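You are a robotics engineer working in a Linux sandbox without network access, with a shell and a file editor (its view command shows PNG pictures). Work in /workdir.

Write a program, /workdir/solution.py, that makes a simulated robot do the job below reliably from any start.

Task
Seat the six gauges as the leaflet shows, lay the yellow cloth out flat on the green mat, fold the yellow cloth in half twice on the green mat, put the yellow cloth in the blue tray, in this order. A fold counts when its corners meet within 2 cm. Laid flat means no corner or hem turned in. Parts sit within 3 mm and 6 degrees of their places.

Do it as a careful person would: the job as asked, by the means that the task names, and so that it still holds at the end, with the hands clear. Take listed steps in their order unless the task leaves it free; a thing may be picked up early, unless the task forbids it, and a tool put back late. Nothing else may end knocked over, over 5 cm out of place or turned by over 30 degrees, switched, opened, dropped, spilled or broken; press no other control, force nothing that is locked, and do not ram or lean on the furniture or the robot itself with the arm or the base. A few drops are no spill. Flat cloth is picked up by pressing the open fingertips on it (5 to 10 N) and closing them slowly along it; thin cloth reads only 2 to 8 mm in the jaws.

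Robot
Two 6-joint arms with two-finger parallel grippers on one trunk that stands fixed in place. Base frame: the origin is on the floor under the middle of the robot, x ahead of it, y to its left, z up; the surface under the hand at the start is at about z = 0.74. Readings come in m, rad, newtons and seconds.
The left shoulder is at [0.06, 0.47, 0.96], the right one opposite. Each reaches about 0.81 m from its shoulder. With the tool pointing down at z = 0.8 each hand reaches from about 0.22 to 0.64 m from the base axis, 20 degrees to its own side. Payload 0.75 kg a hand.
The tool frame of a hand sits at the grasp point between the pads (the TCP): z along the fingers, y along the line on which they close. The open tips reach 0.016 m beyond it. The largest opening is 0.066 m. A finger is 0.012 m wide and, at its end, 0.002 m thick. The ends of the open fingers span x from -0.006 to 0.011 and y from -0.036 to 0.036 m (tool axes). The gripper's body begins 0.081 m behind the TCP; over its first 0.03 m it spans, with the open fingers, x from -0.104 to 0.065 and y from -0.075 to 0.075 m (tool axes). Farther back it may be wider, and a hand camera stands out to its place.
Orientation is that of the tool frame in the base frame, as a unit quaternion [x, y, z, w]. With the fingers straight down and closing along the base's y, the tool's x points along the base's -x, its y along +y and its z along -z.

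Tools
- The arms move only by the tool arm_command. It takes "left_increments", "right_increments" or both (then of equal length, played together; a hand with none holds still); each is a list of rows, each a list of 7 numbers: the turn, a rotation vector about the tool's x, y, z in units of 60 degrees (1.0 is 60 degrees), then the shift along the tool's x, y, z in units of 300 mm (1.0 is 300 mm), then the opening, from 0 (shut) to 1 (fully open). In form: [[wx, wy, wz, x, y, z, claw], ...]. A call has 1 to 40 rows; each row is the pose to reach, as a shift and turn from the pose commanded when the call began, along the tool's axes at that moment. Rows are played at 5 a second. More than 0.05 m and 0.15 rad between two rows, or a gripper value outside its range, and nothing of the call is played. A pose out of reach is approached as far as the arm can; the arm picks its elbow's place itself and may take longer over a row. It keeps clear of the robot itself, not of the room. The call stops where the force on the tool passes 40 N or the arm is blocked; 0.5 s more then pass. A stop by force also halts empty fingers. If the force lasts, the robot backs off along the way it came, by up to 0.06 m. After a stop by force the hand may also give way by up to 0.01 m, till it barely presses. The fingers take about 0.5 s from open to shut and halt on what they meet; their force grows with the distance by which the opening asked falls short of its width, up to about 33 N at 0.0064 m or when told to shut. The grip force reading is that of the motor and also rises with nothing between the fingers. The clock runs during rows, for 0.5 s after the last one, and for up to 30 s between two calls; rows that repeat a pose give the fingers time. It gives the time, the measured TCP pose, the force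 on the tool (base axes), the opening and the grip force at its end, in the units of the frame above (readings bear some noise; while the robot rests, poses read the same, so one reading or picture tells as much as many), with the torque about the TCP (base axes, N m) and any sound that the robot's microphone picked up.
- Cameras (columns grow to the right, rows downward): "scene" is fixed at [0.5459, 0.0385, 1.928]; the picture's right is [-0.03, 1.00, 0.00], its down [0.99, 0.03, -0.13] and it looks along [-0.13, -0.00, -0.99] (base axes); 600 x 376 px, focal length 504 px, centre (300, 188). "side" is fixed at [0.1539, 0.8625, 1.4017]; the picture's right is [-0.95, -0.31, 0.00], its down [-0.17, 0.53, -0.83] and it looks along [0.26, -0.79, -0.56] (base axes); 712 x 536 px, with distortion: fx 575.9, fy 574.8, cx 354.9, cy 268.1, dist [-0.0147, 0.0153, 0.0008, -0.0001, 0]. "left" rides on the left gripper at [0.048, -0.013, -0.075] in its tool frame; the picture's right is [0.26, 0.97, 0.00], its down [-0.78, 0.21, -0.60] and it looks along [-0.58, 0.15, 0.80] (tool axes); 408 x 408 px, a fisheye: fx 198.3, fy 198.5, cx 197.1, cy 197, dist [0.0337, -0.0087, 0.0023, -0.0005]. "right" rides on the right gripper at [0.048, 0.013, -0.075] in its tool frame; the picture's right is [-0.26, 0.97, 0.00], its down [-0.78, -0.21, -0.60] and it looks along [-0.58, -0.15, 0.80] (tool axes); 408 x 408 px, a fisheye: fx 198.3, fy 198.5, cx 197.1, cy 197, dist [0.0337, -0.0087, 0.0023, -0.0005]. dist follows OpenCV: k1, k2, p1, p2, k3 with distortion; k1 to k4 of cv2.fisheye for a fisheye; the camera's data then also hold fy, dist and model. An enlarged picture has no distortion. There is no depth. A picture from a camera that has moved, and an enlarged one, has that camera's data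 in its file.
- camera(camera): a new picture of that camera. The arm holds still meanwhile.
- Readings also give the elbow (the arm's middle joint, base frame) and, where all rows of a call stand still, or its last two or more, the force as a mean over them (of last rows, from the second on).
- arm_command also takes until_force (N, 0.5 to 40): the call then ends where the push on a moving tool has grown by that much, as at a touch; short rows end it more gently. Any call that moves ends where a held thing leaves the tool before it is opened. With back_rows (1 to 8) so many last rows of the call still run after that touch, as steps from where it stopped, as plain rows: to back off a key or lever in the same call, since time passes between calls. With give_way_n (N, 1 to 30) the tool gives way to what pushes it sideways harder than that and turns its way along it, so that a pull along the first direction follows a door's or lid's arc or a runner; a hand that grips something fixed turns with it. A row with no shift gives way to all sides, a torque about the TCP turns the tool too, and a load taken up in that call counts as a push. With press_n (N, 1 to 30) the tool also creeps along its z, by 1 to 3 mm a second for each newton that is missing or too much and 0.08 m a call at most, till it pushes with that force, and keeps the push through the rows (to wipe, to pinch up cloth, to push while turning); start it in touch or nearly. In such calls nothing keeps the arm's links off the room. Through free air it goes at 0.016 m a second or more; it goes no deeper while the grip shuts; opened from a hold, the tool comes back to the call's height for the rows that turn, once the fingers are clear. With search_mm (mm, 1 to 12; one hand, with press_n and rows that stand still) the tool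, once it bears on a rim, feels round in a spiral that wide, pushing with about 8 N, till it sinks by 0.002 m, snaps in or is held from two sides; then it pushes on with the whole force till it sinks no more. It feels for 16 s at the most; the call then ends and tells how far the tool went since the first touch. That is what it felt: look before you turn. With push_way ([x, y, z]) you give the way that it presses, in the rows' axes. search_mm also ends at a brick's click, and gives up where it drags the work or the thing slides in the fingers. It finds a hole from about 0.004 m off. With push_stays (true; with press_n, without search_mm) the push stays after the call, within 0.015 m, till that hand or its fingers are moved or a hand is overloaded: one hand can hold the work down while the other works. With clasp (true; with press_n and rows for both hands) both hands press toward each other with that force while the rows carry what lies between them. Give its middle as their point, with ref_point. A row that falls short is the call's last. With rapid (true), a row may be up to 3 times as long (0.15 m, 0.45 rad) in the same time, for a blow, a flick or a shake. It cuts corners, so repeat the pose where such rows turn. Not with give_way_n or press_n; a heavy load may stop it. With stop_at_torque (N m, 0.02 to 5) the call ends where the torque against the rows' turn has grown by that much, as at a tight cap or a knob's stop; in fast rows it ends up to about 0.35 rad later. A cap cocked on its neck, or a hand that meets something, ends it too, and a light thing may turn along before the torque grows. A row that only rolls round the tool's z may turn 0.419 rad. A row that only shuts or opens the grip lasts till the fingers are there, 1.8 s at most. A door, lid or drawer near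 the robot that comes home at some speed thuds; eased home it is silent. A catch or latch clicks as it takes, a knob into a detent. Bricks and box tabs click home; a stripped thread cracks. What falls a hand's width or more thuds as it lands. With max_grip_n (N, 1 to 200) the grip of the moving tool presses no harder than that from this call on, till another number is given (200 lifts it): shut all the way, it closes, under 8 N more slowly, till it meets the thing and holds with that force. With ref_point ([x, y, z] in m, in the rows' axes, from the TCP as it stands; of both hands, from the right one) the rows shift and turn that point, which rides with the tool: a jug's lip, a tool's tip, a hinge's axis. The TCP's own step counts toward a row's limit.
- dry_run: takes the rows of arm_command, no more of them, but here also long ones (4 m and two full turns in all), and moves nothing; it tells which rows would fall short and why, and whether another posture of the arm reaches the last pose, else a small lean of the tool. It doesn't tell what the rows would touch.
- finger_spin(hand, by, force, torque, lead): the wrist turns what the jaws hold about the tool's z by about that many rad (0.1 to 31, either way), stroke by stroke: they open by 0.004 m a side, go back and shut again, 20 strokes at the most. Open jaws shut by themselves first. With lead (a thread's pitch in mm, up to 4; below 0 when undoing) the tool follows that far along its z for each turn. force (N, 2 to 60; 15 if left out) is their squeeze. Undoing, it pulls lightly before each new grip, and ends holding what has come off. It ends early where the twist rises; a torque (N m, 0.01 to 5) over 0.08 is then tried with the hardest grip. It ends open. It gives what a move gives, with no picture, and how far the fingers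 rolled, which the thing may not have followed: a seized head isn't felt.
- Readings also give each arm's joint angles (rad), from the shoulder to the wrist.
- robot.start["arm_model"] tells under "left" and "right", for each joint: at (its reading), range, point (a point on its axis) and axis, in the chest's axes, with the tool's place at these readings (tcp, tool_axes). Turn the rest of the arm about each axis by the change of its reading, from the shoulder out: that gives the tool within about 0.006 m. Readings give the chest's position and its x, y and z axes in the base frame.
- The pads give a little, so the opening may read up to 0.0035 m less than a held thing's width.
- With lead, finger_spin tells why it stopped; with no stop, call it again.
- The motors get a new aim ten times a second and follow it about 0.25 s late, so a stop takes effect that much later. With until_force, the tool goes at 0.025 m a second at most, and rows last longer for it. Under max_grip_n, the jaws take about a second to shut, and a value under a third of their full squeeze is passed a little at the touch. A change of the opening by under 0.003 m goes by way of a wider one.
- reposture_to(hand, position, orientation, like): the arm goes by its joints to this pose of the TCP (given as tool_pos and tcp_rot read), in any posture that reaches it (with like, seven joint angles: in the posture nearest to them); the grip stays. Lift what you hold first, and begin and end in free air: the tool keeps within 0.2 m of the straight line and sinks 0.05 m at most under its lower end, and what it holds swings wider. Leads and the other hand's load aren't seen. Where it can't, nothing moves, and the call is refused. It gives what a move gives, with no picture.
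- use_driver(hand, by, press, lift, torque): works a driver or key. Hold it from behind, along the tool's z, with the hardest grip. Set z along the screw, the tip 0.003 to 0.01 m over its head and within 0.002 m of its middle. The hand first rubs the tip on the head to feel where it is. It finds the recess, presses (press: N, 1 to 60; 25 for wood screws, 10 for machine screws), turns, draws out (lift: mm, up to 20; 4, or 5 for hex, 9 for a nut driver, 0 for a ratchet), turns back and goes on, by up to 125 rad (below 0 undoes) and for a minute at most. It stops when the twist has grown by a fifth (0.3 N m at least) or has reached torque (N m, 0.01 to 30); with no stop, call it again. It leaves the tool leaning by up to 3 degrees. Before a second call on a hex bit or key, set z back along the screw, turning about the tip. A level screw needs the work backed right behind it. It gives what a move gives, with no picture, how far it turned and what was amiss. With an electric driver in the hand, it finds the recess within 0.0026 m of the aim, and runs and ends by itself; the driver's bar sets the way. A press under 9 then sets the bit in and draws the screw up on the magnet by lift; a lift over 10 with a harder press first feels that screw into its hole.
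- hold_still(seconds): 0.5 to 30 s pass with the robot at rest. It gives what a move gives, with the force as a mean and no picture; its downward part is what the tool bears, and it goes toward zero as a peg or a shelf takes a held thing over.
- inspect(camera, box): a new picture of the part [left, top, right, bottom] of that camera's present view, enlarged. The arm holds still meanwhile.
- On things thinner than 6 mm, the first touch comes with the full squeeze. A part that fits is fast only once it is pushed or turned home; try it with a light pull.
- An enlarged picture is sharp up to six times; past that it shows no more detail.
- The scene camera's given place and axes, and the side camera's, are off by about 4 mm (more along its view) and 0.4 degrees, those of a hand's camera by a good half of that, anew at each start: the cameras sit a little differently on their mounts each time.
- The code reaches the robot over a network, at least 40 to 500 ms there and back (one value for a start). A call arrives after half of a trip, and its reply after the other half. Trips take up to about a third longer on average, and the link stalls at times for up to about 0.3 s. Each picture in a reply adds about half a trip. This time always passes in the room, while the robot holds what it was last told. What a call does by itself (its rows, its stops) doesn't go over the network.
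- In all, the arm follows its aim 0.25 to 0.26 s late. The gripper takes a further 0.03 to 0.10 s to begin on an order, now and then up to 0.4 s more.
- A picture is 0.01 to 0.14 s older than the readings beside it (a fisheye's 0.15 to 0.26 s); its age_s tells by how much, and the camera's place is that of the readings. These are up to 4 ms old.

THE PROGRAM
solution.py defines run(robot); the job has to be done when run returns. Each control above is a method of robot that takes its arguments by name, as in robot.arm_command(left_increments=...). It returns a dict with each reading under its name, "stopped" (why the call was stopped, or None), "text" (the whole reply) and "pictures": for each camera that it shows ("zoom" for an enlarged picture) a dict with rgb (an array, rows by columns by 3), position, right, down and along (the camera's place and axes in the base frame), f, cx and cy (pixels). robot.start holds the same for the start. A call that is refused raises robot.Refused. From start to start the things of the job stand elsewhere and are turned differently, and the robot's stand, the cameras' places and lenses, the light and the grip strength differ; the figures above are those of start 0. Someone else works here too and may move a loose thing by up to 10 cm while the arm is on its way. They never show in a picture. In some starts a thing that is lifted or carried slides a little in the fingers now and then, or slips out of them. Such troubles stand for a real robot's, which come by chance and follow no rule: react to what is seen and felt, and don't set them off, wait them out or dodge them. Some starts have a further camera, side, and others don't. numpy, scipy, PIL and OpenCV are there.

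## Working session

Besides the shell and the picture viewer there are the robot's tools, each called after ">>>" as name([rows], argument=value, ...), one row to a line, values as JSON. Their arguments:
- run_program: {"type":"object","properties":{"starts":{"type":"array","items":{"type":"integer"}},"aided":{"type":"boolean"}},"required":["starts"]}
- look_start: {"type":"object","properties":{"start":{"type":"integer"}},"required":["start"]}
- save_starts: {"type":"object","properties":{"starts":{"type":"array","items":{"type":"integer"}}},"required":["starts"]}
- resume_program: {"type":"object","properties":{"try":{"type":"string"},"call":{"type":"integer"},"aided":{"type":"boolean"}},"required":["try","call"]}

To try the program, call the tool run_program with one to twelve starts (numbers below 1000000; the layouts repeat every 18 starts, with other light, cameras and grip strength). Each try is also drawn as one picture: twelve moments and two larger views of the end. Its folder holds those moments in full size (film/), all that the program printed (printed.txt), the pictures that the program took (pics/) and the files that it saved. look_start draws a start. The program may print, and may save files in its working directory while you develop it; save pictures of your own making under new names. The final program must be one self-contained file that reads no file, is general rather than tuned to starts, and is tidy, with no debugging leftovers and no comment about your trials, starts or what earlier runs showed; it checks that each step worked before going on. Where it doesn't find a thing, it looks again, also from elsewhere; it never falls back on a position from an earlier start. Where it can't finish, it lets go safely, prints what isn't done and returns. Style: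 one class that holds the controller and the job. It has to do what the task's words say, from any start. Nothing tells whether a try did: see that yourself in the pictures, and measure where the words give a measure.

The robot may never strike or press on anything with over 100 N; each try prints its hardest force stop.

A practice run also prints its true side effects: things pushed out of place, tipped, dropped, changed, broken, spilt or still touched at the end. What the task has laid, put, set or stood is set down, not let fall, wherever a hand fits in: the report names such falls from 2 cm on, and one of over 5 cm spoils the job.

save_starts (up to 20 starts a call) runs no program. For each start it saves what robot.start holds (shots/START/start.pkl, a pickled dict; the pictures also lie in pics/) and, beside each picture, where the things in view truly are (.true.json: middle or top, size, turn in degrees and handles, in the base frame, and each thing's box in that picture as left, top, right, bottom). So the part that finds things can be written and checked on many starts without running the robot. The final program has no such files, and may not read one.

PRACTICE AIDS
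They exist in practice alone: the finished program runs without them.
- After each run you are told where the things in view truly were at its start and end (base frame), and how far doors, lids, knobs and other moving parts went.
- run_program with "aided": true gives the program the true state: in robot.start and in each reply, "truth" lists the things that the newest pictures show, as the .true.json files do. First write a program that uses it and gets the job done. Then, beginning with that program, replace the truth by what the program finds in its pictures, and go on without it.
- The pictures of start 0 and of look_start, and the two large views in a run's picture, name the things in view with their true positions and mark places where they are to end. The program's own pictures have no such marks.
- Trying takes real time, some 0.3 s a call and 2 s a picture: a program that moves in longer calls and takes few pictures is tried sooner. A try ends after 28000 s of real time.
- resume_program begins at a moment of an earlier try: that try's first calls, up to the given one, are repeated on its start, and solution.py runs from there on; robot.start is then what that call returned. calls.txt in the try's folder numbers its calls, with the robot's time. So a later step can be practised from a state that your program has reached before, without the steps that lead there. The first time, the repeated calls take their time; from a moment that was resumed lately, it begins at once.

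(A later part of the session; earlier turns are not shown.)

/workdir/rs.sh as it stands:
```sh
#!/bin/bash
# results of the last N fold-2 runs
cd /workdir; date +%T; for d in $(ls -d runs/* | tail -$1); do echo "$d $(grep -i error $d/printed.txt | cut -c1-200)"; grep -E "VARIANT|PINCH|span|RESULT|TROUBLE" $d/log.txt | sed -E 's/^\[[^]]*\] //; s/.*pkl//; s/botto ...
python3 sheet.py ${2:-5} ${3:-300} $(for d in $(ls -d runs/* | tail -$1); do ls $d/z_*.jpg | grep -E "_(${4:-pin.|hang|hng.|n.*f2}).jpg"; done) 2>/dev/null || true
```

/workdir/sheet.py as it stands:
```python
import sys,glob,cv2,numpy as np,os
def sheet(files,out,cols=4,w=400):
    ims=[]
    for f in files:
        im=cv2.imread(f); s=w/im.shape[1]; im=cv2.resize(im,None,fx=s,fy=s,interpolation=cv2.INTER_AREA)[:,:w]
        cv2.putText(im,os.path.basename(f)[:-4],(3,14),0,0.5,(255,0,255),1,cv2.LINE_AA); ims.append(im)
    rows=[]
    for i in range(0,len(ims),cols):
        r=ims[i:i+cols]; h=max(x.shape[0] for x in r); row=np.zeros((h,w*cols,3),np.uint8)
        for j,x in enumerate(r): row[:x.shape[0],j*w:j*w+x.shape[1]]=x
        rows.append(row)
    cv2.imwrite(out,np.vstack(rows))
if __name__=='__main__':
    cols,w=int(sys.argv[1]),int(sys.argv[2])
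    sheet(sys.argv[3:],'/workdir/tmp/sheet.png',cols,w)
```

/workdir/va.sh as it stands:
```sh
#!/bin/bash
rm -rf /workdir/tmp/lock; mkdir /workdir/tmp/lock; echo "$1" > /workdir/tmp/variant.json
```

>>> resume_program(try="134_start79", call=285, aided=true)

```text
start 79: the program ran to its end; ended at 533 s after 25 calls; force stops 0; side effects: none; picture: runs/149_start79/film.png
truly, at the start (base frame, m): green plug gauge middle [0.484, 0.467, 0.778], turned 177.0 degrees; orange plug gauge middle [0.368, 0.253, 0.778], turned -34.0 degrees; blue plug gauge middle [0.544, 0.392, 0.778], turned 83.0 degrees; black plug gauge middle [0.435, 0.273, 0.778], turned -10.0 degrees; small ring gauge middle [0.456, 0.35, 0.748], turned 23.0 degrees; large ring gauge middle [0.429, 0.206, 0.75], turned -86.0 degrees; yellow cloth middle [0.392, -0.421, 0.762], its own corners [[0.32, -0.421, 0.77], [0.367, -0.497, 0.742], [0.356, -0.473, 0.777], [0.414, -0.316, 0.741]], 20% lying open; green mat top [0.511, -0.08, 0.743], turned 90.0 degrees; cloth tray top [0.636, -0.415, 0.744], turned -90.0 degrees; gauge stand middle [0.586, 0.255, 0.762], turned -90.0 degrees; blue tray middle [0.636, -0.415, 0.755], turned -90.0 degrees
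truly, at the end (base frame, m): green plug gauge middle [0.617, 0.33, 0.792], turned -156.0 degrees; orange plug gauge middle [0.618, 0.282, 0.792], turned 33.0 degrees; blue plug gauge middle [0.618, 0.232, 0.792], turned 130.0 degrees; black plug gauge middle [0.618, 0.18, 0.792], turned 62.0 degrees; small ring gauge middle [0.563, 0.302, 0.778], turned 19.0 degrees; large ring gauge middle [0.563, 0.21, 0.78], turned -48.0 degrees; yellow cloth middle [0.427, -0.088, 0.75], its own corners [[0.524, -0.133, 0.744], [0.502, -0.097, 0.744], [0.505, -0.118, 0.744], [0.523, -0.134, 0.745]], 27% lying open; green mat top [0.511, -0.08, 0.743], turned 90.0 degrees; cloth tray top [0.636, -0.415, 0.744], turned -90.0 degrees
```

```bash
cd /workdir; ./rs.sh 4 6 260; grep -h -E "K (strip|hanging)|OFFSETS" $(ls -d runs/* | tail -4 | sed 's|$|/log.txt|') | cut -c1-140
```

```text
12:36:08
runs/146_start77 
 {'step': 0.007, 'slack': 0.007, 'order': 'far', 'hd': 0.004, 'fp': 14, 'bias': -0.002} PINCH 2.4 2.4 span [(106.8), (112.7)] [0.0024, 0.0024] RESULT  [-2, -2, 1] [-8, 1, 8] [-6, -1, 12] [-10, -10, 13] gap 17 
runs/147_start77 
 {'slack': -0.008, 'w': 0.038, 'order': 'far', 'nopen': 0.045, 'roll': 4.5, 'back': -0.011, 'press': 9} PINCH 3.4 10.1 span [(90.5), (88.6)] [0.0031, 0.0103] RESULT  [-48, -2, 1] [-48, -1, 7] [-9, -23, 2] [-27, -4, 11] gap 46 
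runs/148_start79 
 {'step': 0.007, 'slack': 0.007, 'order': 'far', 'hd': 0.004, 'fp': 14, 'bias': -0.002} PINCH 2.3 2.1 span [(113.6), (114.8)] [0.0023, 0.0023] RESULT  [-5, -10, 1] [-17, -44, 1] [-4, -3, 4] [1, -27, 3] gap 43 
runs/149_start79 
 {'slack': -0.008, 'w': 0.038, 'order': 'far', 'nopen': 0.045, 'roll': 4.5, 'back': -0.011, 'press': 9} PINCH 2.1 6.1 span [(94.9), (98.9)] [0.0021, 0.0057] RESULT  [-13, -32, 1] [-8, -53, 1] [-1, -11, 1] [-3, -10, 2] gap 43 
[c2 t517 w1] OFFSETS [-1. -1. -1. -1.] [-1. -1.] 2.6
[c12 t535 w22] OFFSETS [7. 8. 7. 9.] [6.8 8.8] 2.6
[c13 t535 w23] K strip 0.49 [-9, 157, 3] [3, 156, 1] [3, -139, 5] [-5, -139, 7]
[c28 t568 w78] K hanging 0.1 [64, -58, 23] [79, -52, 28] [93, -56, 29] [110, -68, 38]
[c2 t517 w1] OFFSETS [-1. -1. -1. -1.] [-1. -1.] 2.6
[c3 t517 w2] K strip 0.49 [2, 157, 3] [3, 156, 1] [3, -139, 4] [5, -138, 11]
[c17 t551 w65] K hanging 0.14 [36, -45, 25] [55, -41, 28] [67, -53, 20] [96, -28, 63]
[c2 t494 w1] OFFSETS [-1. -2. -2. -3.] [-0.8 -3.2] 9.021e-14
[c12 t510 w19] OFFSETS [4. 3. 3. 3.] [3.9 2.7] -2.6
[c22 t525 w35] OFFSETS [7. 6. 5. 6.] [6.8 5.2] -5.2
[c23 t525 w36] K strip 0.51 [-39, 153, 3] [-44, -138, 10] [-51, -146, 7] [-47, 150, 4]
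[c38 t551 w84] K hanging 0.12 [83, 57, 24] [54, 35, 22] [7, 34, 20] [65, 74, 22]
[c2 t494 w1] OFFSETS [-1. -2. -2. -3.] [-0.8 -3.2] 9.021e-14
[c3 t494 w2] K strip 0.51 [-39, 153, 2] [-43, -139, 9] [-38, -145, 13] [-38, 152, 3]
[c17 t519 w68] K hanging 0.12 [72, -9, 64] [22, 14, 10] [12, 2, 13] [96, 4, 68]
```

View /workdir/tmp/sheet.png

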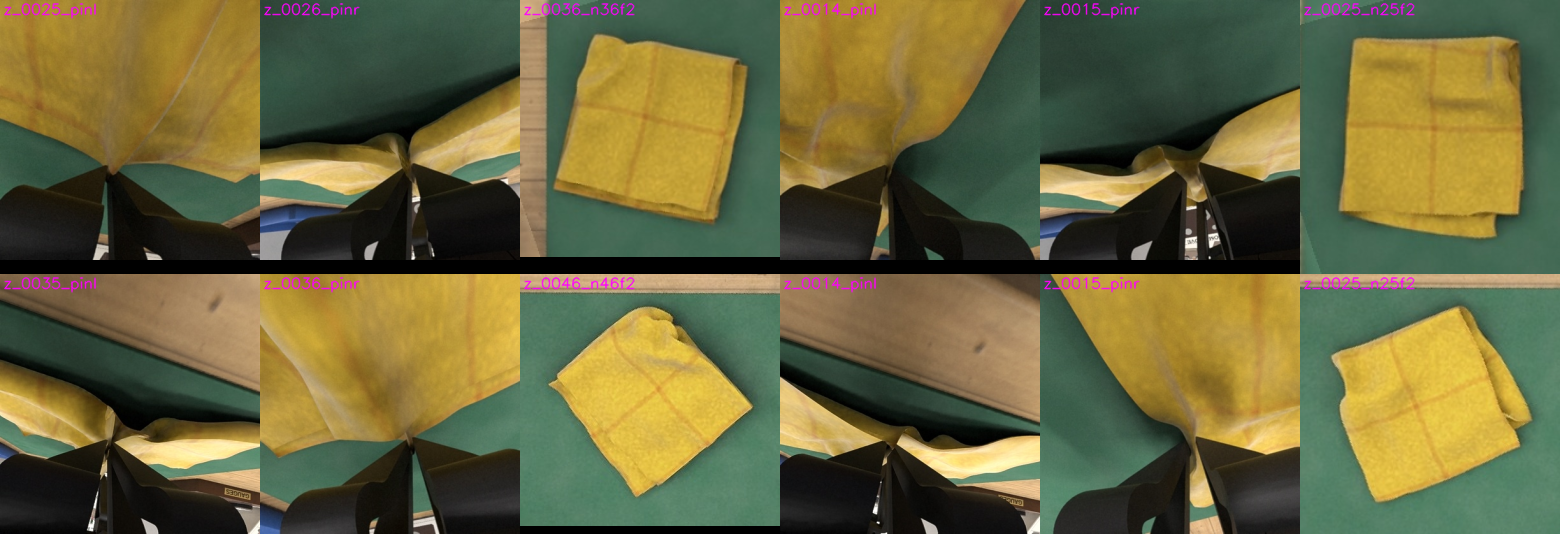

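```bash
cd /workdir; ./va.sh '{"all":[{"step":0.007,"slack":-0.003,"order":"far","hd":0.004,"fp":14,"bias":-0.002,"cd":0.005},{"step":0.007,"slack":-0.003,"order":"near","hd":0.004,"fp":14,"bias":-0.002,"cd":0.001,"nopen":0.04}]}'
```

```text
(no output)
```

>>> resume_program(try="134_start77", call=265, aided=true)

```text
start 77: the program ran to its end; ended at 584 s after 36 calls; force stops 0; side effects: none; picture: runs/150_start77/film.png
truly, at the start (base frame, m): green plug gauge middle [0.396, 0.424, 0.778], turned -175.0 degrees; orange plug gauge middle [0.29, 0.345, 0.778], turned 66.0 degrees; blue plug gauge middle [0.466, 0.57, 0.778], turned 43.0 degrees; black plug gauge middle [0.312, 0.459, 0.778], turned 74.0 degrees; small ring gauge middle [0.324, 0.541, 0.748], turned 170.0 degrees; large ring gauge middle [0.391, 0.348, 0.75], turned -123.0 degrees; yellow cloth middle [0.32, -0.278, 0.762], its own corners [[0.28, -0.208, 0.763], [0.29, -0.348, 0.742], [0.268, -0.312, 0.785], [0.363, -0.171, 0.741]], 21% lying open; green mat top [0.461, 0.07, 0.743], turned 90.0 degrees; cloth tray top [0.586, -0.265, 0.744], turned -90.0 degrees; gauge stand middle [0.536, 0.405, 0.762], turned -90.0 degrees; blue tray middle [0.586, -0.265, 0.755], turned -90.0 degrees
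truly, at the end (base frame, m): green plug gauge middle [0.569, 0.479, 0.792], turned -167.0 degrees; orange plug gauge middle [0.569, 0.431, 0.792], turned -171.0 degrees; blue plug gauge middle [0.568, 0.382, 0.792], turned 19.0 degrees; black plug gauge middle [0.568, 0.329, 0.792], turned -39.0 degrees; small ring gauge middle [0.513, 0.451, 0.778], turned 153.0 degrees; large ring gauge middle [0.513, 0.36, 0.78], turned -129.0 degrees; yellow cloth middle [0.402, -0.028, 0.75], its own corners [[0.478, 0.026, 0.763], [0.48, 0.032, 0.769], [0.48, 0.013, 0.772], [0.481, -0.004, 0.778]], 25% lying open; green mat top [0.461, 0.07, 0.743], turned 90.0 degrees; cloth tray top [0.586, -0.265, 0.744], turned -90.0 degrees
```

>>> resume_program(try="134_start77", call=265, aided=true)

```text
start 77: the program ran to its end; ended at 589 s after 36 calls; force stops 0; side effects: none; picture: runs/151_start77/film.png
truly, at the start (base frame, m): green plug gauge middle [0.396, 0.424, 0.778], turned -175.0 degrees; orange plug gauge middle [0.29, 0.345, 0.778], turned 66.0 degrees; blue plug gauge middle [0.466, 0.57, 0.778], turned 43.0 degrees; black plug gauge middle [0.312, 0.459, 0.778], turned 74.0 degrees; small ring gauge middle [0.324, 0.541, 0.748], turned 170.0 degrees; large ring gauge middle [0.391, 0.348, 0.75], turned -123.0 degrees; yellow cloth middle [0.32, -0.278, 0.762], its own corners [[0.28, -0.208, 0.763], [0.29, -0.348, 0.742], [0.268, -0.312, 0.785], [0.363, -0.171, 0.741]], 21% lying open; green mat top [0.461, 0.07, 0.743], turned 90.0 degrees; cloth tray top [0.586, -0.265, 0.744], turned -90.0 degrees; gauge stand middle [0.536, 0.405, 0.762], turned -90.0 degrees; blue tray middle [0.586, -0.265, 0.755], turned -90.0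 degrees
truly, at the end (base frame, m): green plug gauge middle [0.569, 0.479, 0.792], turned -167.0 degrees; orange plug gauge middle [0.569, 0.431, 0.792], turned -171.0 degrees; blue plug gauge middle [0.568, 0.382, 0.792], turned 19.0 degrees; black plug gauge middle [0.568, 0.329, 0.792], turned -39.0 degrees; small ring gauge middle [0.513, 0.451, 0.778], turned 153.0 degrees; large ring gauge middle [0.513, 0.36, 0.78], turned -129.0 degrees; yellow cloth middle [0.41, -0.019, 0.749], its own corners [[0.484, 0.042, 0.744], [0.488, 0.04, 0.753], [0.489, 0.034, 0.752], [0.495, 0.028, 0.753]], 25% lying open; green mat top [0.461, 0.07, 0.743], turned 90.0 degrees; cloth tray top [0.586, -0.265, 0.744], turned -90.0 degrees
```

>>> resume_program(try="134_start79", call=285, aided=true)

```text
start 79: the program ran to its end; ended at 566 s after 45 calls; force stops 0; side effects: none; picture: runs/152_start79/film.png
truly, at the start (base frame, m): green plug gauge middle [0.484, 0.467, 0.778], turned 177.0 degrees; orange plug gauge middle [0.368, 0.253, 0.778], turned -34.0 degrees; blue plug gauge middle [0.544, 0.392, 0.778], turned 83.0 degrees; black plug gauge middle [0.435, 0.273, 0.778], turned -10.0 degrees; small ring gauge middle [0.456, 0.35, 0.748], turned 23.0 degrees; large ring gauge middle [0.429, 0.206, 0.75], turned -86.0 degrees; yellow cloth middle [0.392, -0.421, 0.762], its own corners [[0.32, -0.421, 0.77], [0.367, -0.497, 0.742], [0.356, -0.473, 0.777], [0.414, -0.316, 0.741]], 20% lying open; green mat top [0.511, -0.08, 0.743], turned 90.0 degrees; cloth tray top [0.636, -0.415, 0.744], turned -90.0 degrees; gauge stand middle [0.586, 0.255, 0.762], turned -90.0 degrees; blue tray middle [0.636, -0.415, 0.755], turned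 -90.0 degrees
truly, at the end (base frame, m): green plug gauge middle [0.617, 0.33, 0.792], turned -156.0 degrees; orange plug gauge middle [0.618, 0.282, 0.792], turned 33.0 degrees; blue plug gauge middle [0.618, 0.232, 0.792], turned 130.0 degrees; black plug gauge middle [0.618, 0.18, 0.792], turned 62.0 degrees; small ring gauge middle [0.563, 0.302, 0.778], turned 19.0 degrees; large ring gauge middle [0.563, 0.21, 0.78], turned -48.0 degrees; yellow cloth middle [0.429, -0.066, 0.75], its own corners [[0.53, -0.096, 0.746], [0.516, -0.082, 0.746], [0.516, -0.082, 0.744], [0.529, -0.09, 0.747]], 27% lying open; green mat top [0.511, -0.08, 0.743], turned 90.0 degrees; cloth tray top [0.636, -0.415, 0.744], turned -90.0 degrees
```

```bash
cd /workdir; ./rs.sh 3 6 260; grep -h -E "K (strip|hanging)|recentre" $(ls -d runs/* | tail -3 | sed 's|$|/log.txt|') | cut -c1-140
```

```text
12:45:43
runs/150_start77 
 {'step': 0.007, 'slack': -0.003, 'order': 'far', 'hd': 0.004, 'fp': 14, 'bias': -0.002, 'cd': 0.005} PINCH 2.4 6.7 span [(132.5), (136.8)] [0.0024, 0.0034] RESULT  [-9, -8, 20] [-8, -1, 26] [-3, -19, 29] [3, -35, 35] gap 37 
runs/151_start77 
 {'step': 0.007, 'slack': -0.003, 'order': 'near', 'hd': 0.004, 'fp': 14, 'bias': -0.002, 'cd': 0.001, 'nopen': 0.04} PINCH 2.4 1.9 span [(131.1), (136.9)] [0.0024, 0.0019] RESULT  [-14, -1, 1] [-10, -2, 10] [-8, -8, 9] [-1, -13, 10] gap 20 
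runs/152_start79 
 {'step': 0.007, 'slack': -0.003, 'order': 'far', 'hd': 0.004, 'fp': 14, 'bias': -0.002, 'cd': 0.005} PINCH 1.7 2.3 span [(130.7), (135.8)] [0.0019, 0.0021] RESULT  [-6, -23, 3] [-6, -23, 1] [-2, -3, 3] [0, -9, 4] gap 20 
[c13 t535 w24] K strip 0.5 [-8, 155, 4] [3, 156, 1] [2, -139, 6] [-6, -141, 8]
[c16 t541 w29] recentre left [-0.0059 0.5 ] 2
[c16 t541 w29] recentre right [ 0.0176 -1.4999] 4
[c28 t565 w80] K hanging 0.1 [65, -49, 22] [79, -44, 25] [90, -75, 30] [106, -98, 33]
[c13 t535 w28] K strip 0.49 [-8, 156, 3] [3, 156, 1] [3, -139, 5] [-5, -139, 8]
[c16 t541 w34] recentre left [-0.0171 1.4999] 3
[c16 t541 w34] recentre right [-0.0171 1.4999] 11
[c28 t565 w104] K hanging 0.1 [60, -40, 24] [75, -36, 26] [100, -50, 28] [113, -56, 30]
[c23 t526 w50] K strip 0.51 [-39, 153, 3] [-44, -138, 10] [-52, -146, 6] [-48, 151, 4]
[c26 t531 w53] recentre left [0.1 8.5] -7
[c26 t531 w53] recentre right [0.1 5.5] 3
[c37 t550 w100] K hanging 0.11 [73, 36, 18] [31, 22, 20] [19, 18, 15] [71, 45, 19]
```

View /workdir/tmp/sheet.png

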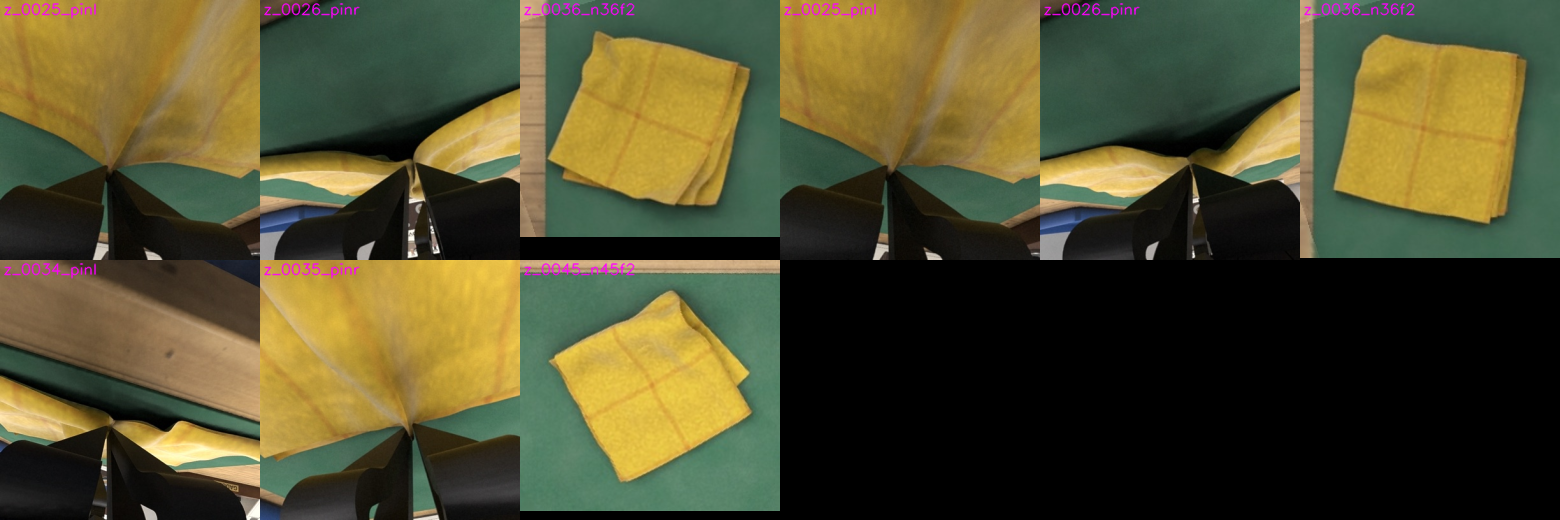

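```bash
cd /workdir; sed -n '/^def flip(/,/^def run/p' runs/099_start55/solution.py | head -32; for r in 104 106 108; do echo "--- $r"; sed -n '/    def fold_again/,/    def [a-eg-z]/p' runs/${r}_start55/solution.py | head -24; grep "^TURN_OVER" runs/${r}_start55/solution.py; grep -c . runs/${r}_start55/log.txt; done; python3 sheet.py 6 300 runs/{104,105,106}_start55/z_*_{pinl,q}.jpg runs/099_start55/z_*_q.jpg runs/108_start55/z_*_{qp,t,tp}.jpg runs/{109,110}_start55/z_*_q.jpg
```

```text
def flip(j,c,hand,arc=((0.12,0.055,0.1),(0.33,0.11,0.35),(0.6,0.11,0.6),(0.82,0.065,0.85),(0.96,0.03,1),(1,0.012,1))):
    k=j.corners_of(c,0); s=SIDE[hand]; a,b=(k[0],k[1]) if s>0 else (k[1],k[0])
    yaw=heading(k[0]-k[1])-90
    pose=j.plan_straddle(hand,a,yaw-45*s)
    start=a+0.02*way(yaw-45*s); end=b+0.012*way(yaw+45*s)
    route=[j.within_reach(hand,at(start+p*(end-start),MAT_Z+h),turn(UP*np.radians(90*s*t))@pose['axes']) for p,h,t in arc]
    j.log('dirs',*[p['axes'][:,2] for p in route])
    j.pinch({hand:pose},LIGHT_GRIP)
    j.move(pace=0.02,**{hand:route[:3]}); corners(j,'up'); j.trace_side('up',at(c['middle'],0.8),0.15)
    j.move(pace=0.02,**{hand:route[3:]}); corners(j,'down'); j.trace_side('down',at(c['middle'],0.8),0.15)
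    j.let_go(hand)
    c=look(j,'q',0.12); corners(j,'quarter'); j.log(*j.measure(c,0)); j.save_state('quarter')
def run(robot):
--- 104
    def fold_again(self, cloth, curve=TURN_OVER_CURVE, bulge=0.0):
        """Takes both hem corners at one end of the strip, and turns them over onto those at the other end."""
        hand, corners = self.folding_hand(), self.corners_of(cloth, 0)
        side, yaw = SIDE[hand], heading(corners[0] - corners[1]) - 90
        start, end = corners[:2] if hand == "left" else corners[1::-1]
        pose = self.plan_straddle(hand, start, yaw - 45 * side, 0.02)
        start, end = start + 0.02 * way(yaw - 45 * side), end + 0.012 * way(yaw + 45 * side)
        route = [self.within_reach(hand, at(start + part * (end - start) + bulge * np.sin(np.pi * part) * way(yaw), MAT_Z + height), turn(UP * np.pi / 2 * side * turned) @ pose["axes"])
                 for part, height, turned in curve]
        self.pinch({hand: pose}, LIGHT_GRIP)
        self.move(pace=0.02, **{hand: route})
        self.check_hold(hand)
        self.let_go(hand)

    def put_away(self, cloth):
TURN_OVER_CURVE = ((0.12, 0.055, 0.1), (0.33, 0.11, 0.35), (0.6, 0.11, 0.6), (0.82, 0.065, 0.85), (0.96, 0.03, 1), (1, 0.012, 1))
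23
--- 106
    def fold_again(self, cloth, curve=TURN_OVER_CURVE, bulge=0.0):
        """Takes both hem corners at one end of the strip, and turns them over onto those at the other end."""
        hand, corners = self.folding_hand(), self.corners_of(cloth, 0)
        side, yaw = SIDE[hand], heading(corners[0] - corners[1]) - 90
        start, end = corners[:2] if hand == "left" else corners[1::-1]
        pose = self.plan_straddle(hand, start, yaw - 45 * side, 0.02)
        start, end = start + 0.02 * way(yaw - 45 * side), end + 0.012 * way(yaw + 45 * side)
        route = [self.within_reach(hand, at(start + part * (end - start) + bulge * np.sin(np.pi * part) * way(yaw), MAT_Z + height), turn(UP * np.pi / 2 * side * turned) @ pose["axes"])
                 for part, height, turned in curve]
        self.pinch({hand: pose}, LIGHT_GRIP)
        self.move(pace=0.02, **{hand: route})
        self.check_hold(hand)
        self.let_go(hand)

    def put_away(self, cloth):
TURN_OVER_CURVE = ((0.12, 0.055, 0.1), (0.33, 0.11, 0.35), (0.6, 0.11, 0.6), (0.82, 0.065, 0.85), (0.96, 0.03, 1), (1, 0.012, 1))
23
--- 108
    def fold_again(self, cloth):
        """Takes both hem corners at one end of the strip, and turns them over onto those at the other end."""
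        hand, corners = self.folding_hand(), self.corners_of(cloth, 0)
        side, yaw = SIDE[hand], heading(corners[0] - corners[1]) - 90
        start, end = corners[:2] if hand == "left" else corners[1::-1]
        pose = self.plan_straddle(hand, start, yaw - 45 * side)
        start, end = start + STRADDLE_DEPTH * way(yaw - 45 * side), end + 0.015 * way(yaw + 45 * side)
        route = [self.within_reach(hand, at(start + part * (end - start), MAT_Z + height),
                                   turn(UP * np.pi / 2 * side * turned) @ pose["axes"], LONG_REACH)
                 for part, height, turned in TURN_OVER_CURVE]
        self.pinch({hand: pose}, LIGHT_GRIP)
        self.move(pace=0.02, **{hand: route})
        self.check_hold(hand)
        self.let_go(hand)

    def put_away(self, cloth):
TURN_OVER_CURVE = ((0.12, 0.055, 0.1), (0.33, 0.11, 0.35), (0.6, 0.11, 0.6), (0.82, 0.065, 0.85), (0.96, 0.03, 1), (1, 0.012, 1))
69
```

View /workdir/tmp/sheet.png

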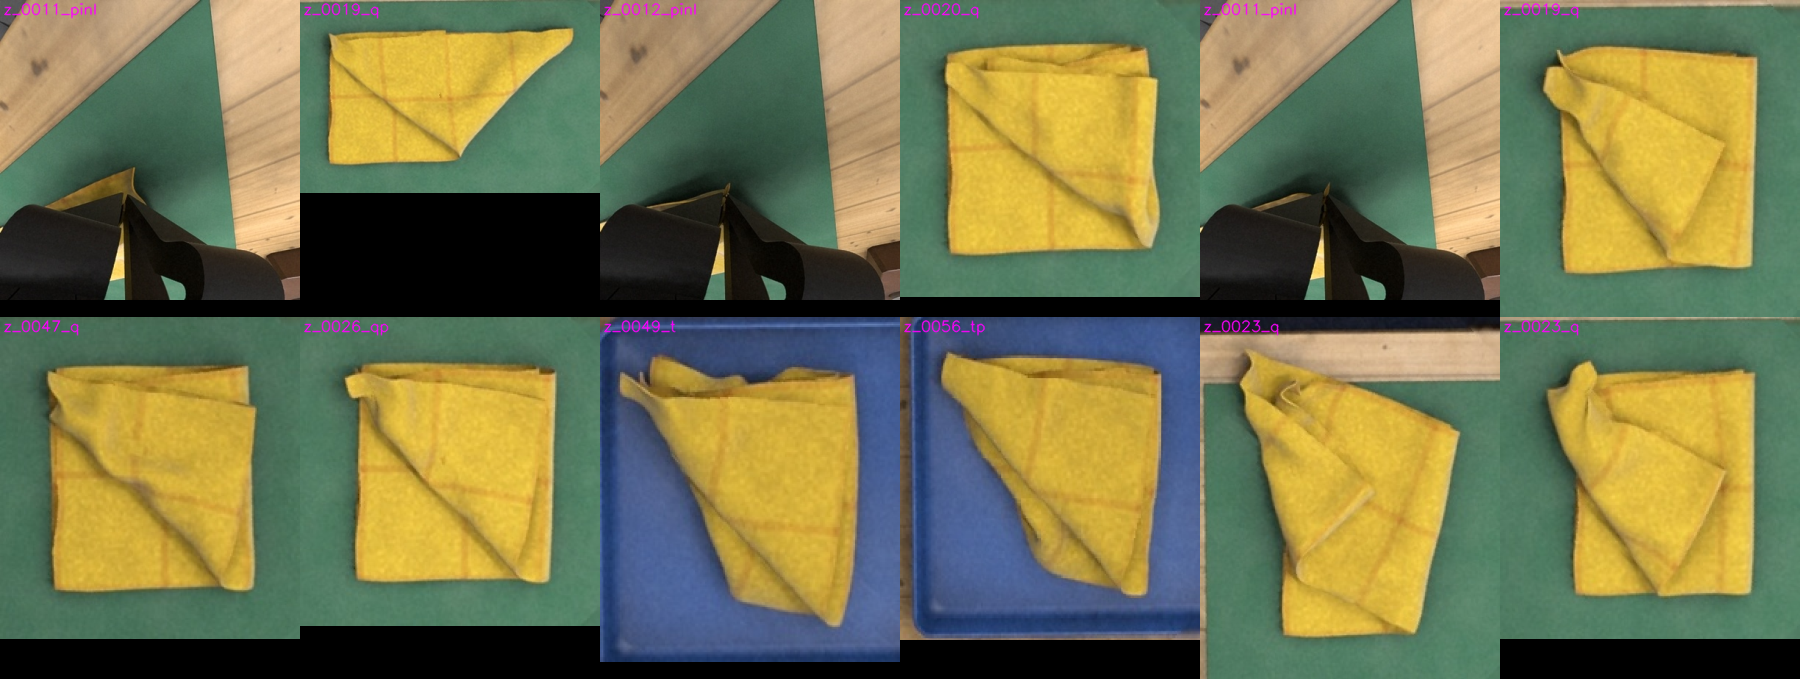

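```bash
cd /workdir; wc src/*; cat exp/f2.py; cat exp/e64.py
```

```text
    79    474   4726 src/dbg.py
     8     50    413 src/init.txt
   103    341   2830 src/p0_head.py
   245   1565  14398 src/p1_arm.py
   334   2091  19290 src/p2_see.py
    50    341   2771 src/p3_room.py
   449   3126  27489 src/p4_gauges.py
   500   3347  29043 src/p5_cloth.py
   242   1856  15796 src/p6_fold.py
    72    360   3405 src/p7_job.py
  2082  13551 120161 total
class F2(Job):
    V={}
    def work_on_strip(self, cloth):
        V=self.V; self.touch_ups += 1
        shorts, aside = self.layer_offsets(cloth)
        self.step=V.get('step',0.0)
        if self.step: misfit=max(abs(shorts.mean()-self.step)/0.003,np.ptp(shorts)/0.008,abs(aside)/0.007)
        else: misfit = max(np.abs(shorts).max() / 0.006, abs(aside) / 0.008)
        if misfit < 0.8 + 0.2 * self.touch_ups:
            self.trace_corners('strip')
            self.fold_again(cloth, shorts.mean()); self.folds, self.touch_ups = 2, 0
        else: self.slide_layer(cloth, shorts+0.002-self.step, aside)
    def plan_clamp(self,hand,hem,yaw):
        V=self.V; w=V.get('w',0.03); roll=V.get('roll',7)
        for aside,pitch in itertools.product((0,10,20),range(14,44,2)):
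            axes=turn(at(way(yaw+90),0)*np.radians(roll))@tool_axes(yaw-(90-aside)*SIDE[hand],pitch)
            out=axes[:,1]*np.sign(axes[:2,1]@way(yaw))
            place=at(hem+V.get('out',0.004)*way(yaw)-V.get('back',0.002)*way(yaw-90*SIDE[hand]),MAT_Z)-out*w/2-axes@[TIP_CORNER,0,TIP_LENGTH]
            if self.stretch(hand,place,axes)[0]<LONG_REACH:
                self.log('CLAMP',aside,pitch)
                return {"to":place,"axes":axes,"claw":w/MAX_OPENING}, -at(unit(out[:2]),0)*(w-GATHERED)/2*V.get('share',1)
        raise Trouble('clamp out of reach')
    def plan_second_fold(self, cloth, short):
        V=self.V; corners, far = self.corners_of(cloth, 0), self.far_hand(); near=HANDS[far=='left']
        (crease, inward), (hem, outward) = self.middle_of_side(cloth, *corners[:2]), self.middle_of_side(cloth, *corners[2:])
        yaw = heading(outward - inward); shift=np.zeros(3)
        poses={h:None for h in HANDS}
        poses[near]=self.plan_edge_pinch(near, crease - V.get('cd',0.016) * inward, yaw, 44)
        if V.get('step'): poses[far]=self.plan_edge_pinch(far, hem - V.get('hd',0.005) * outward, yaw, V.get('fp',14))
        else: poses[far],shift=self.plan_clamp(far,hem,yaw)
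        self.log("GAP", self.hand_gap([(pose["to"], pose["axes"]) for pose in poses.values()]), *[round(np.degrees(np.arccos(-pose["axes"][2, 2]))) for pose in poses.values()])
        ahead, y, facing = QUARTER_PLACES[far]
        shut=dict(poses); shut[far]=dict(poses[far],to=poses[far]['to']+shift)
        return poses, self.plan_drape(shut, self.crease_place(y, 0.1) + [ahead, 0], SECOND_DRAPE, facing, 10 * SIDE[far], V.get('slack',0)), yaw, shift
    def fold_again(self, cloth, short):
        V=self.V; poses, routes, yaw, shift = self.plan_second_fold(cloth, short)
        far, near = sorted(HANDS, key=lambda hand: hand != self.far_hand())
        for hand, picture in self.hover_over(poses).items():
            place, axes = poses[hand]["to"], poses[hand]["axes"]
            point, across = at(place + axes @ [TIP_CORNER, 0, TIP_LENGTH], MAT_Z + 0.003), way(yaw+90)
            view = self.glance(hand, picture, point)
            back=V.get('back',0.002)*SIDE[hand]*(hand==far and not V.get('step'))
            move = across * ((self.stripe_near(view, point-at(back*across,0), across, 0.012) or 0) - self.stripe_bias[1]+V.get('bias',0)*SIDE[far])
            self.log("recentre", hand, move * 1e3, (self.edge_near(view, point, way(yaw)*(1 if hand==far else -1)) - point[:2]) @ way(yaw) * 1e3)
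            poses[hand]["to"] = place + at(move, 0)
        poses[near]['claw']=V.get('nopen',0.05)/MAX_OPENING
        self.move(rest=0,**{near:{'claw':poses[near]['claw']}})
        self.touch_down(poses,V.get("press",6.5))
        def clamp():
            if V.get('step'): self.jaws([far],GATHERED,rows=6)
            else:
                with contextlib.suppress(Trouble): self.move(rest=2,options={'max_grip_n':200},**{far:{'claw':V.get('gathered',0.006)/MAX_OPENING,'rows':8,'by':shift}})
        if V.get('order','near')=='near': self.jaws([near],GATHERED,rows=6); clamp()
        else: clamp(); self.jaws([near],GATHERED,rows=6)
        self.jaws(HANDS,0,V.get('grip',10)); self.lift_off(*HANDS)
        self.log("PINCH", *[f"{self.opening(h) * 1e3:.1f}" for h in HANDS]); self.trace_tips('pin',HANDS)
        self.move(pace=0.02, rest=4, **{hand: route[:4] for hand, route in routes.items()})
        self.trace_corners("hanging"); self.log('span',[round(1e3*length(np.subtract(*[p+A@TIPS for p,A in map(f,HANDS)])),1) for f in (self.pose,self.goal.get)],[self.opening(h) for h in HANDS])
        
        self.move(pace=0.02, **{hand: route[4:] for hand, route in routes.items()})
        self.let_go(*HANDS)
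def pick_state(robot,pattern):
    import glob,pickle,json,os
    table=json.load(open('/workdir/tmp/times.json'))
    path=min(table,key=lambda p:abs(table[p]-robot.start['time_s']))
    V=json.load(open('/workdir/tmp/variant.json')); key=path.split('start')[1][:2]
    V=V.get(key,V.get('all'))
    for i,v in enumerate(V):
        try: os.mkdir('/workdir/tmp/lock/%s_%d'%(key,i)); break
        except OSError: pass
    globals().update({k:x for k,x in v.items() if k.isupper()})
    return path,v
def run(robot):
    path,v=pick_state(robot,'')
    j=adopt(robot,path); j.__class__=F2; j.V=v; j.pics=True; j.log('VARIANT',path[-30:],v); j.touch_ups=0
    for _ in range(6):
        c=j.look_at_cloth(); j.trace_cloth(f"n{j.robot._n}f{j.folds}",c)
        if j.folds==2: report(j,c,k0); break
        k0=np.array(j.truth('yellow cloth')['own_corners'])
        j.work_on_strip(c)

def report(j,c,k0):
    k=np.array(j.truth('yellow cloth')['own_corners']); far=j.far_hand()
    q=j.corners_of(c,QUARTER_PLACES[far][2]); ahead=unit(q[2:].sum(0)-q[:2].sum(0)); hem=np.array([-ahead[1],ahead[0]])*SIDE[far]; tip=q[3 if far=='left' else 2]
    top=(k0[:,1]-k0[:,1].mean())*SIDE[far]<0
    seq=[*sorted(np.flatnonzero(~top),key=lambda a:-k0[a,2]),*sorted(np.flatnonzero(top),key=lambda a:k0[a,2])]
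    j.log('RESULT bottom..top (along,hem,z)',*[np.r_[(k[a,:2]-tip)@np.array([ahead,hem]).T*1e3,(k[a,2]-MAT_Z)*1e3].round().astype(int).tolist() for a in seq],'gap',round(length(k[:,None]-k).max()*1e3))
```

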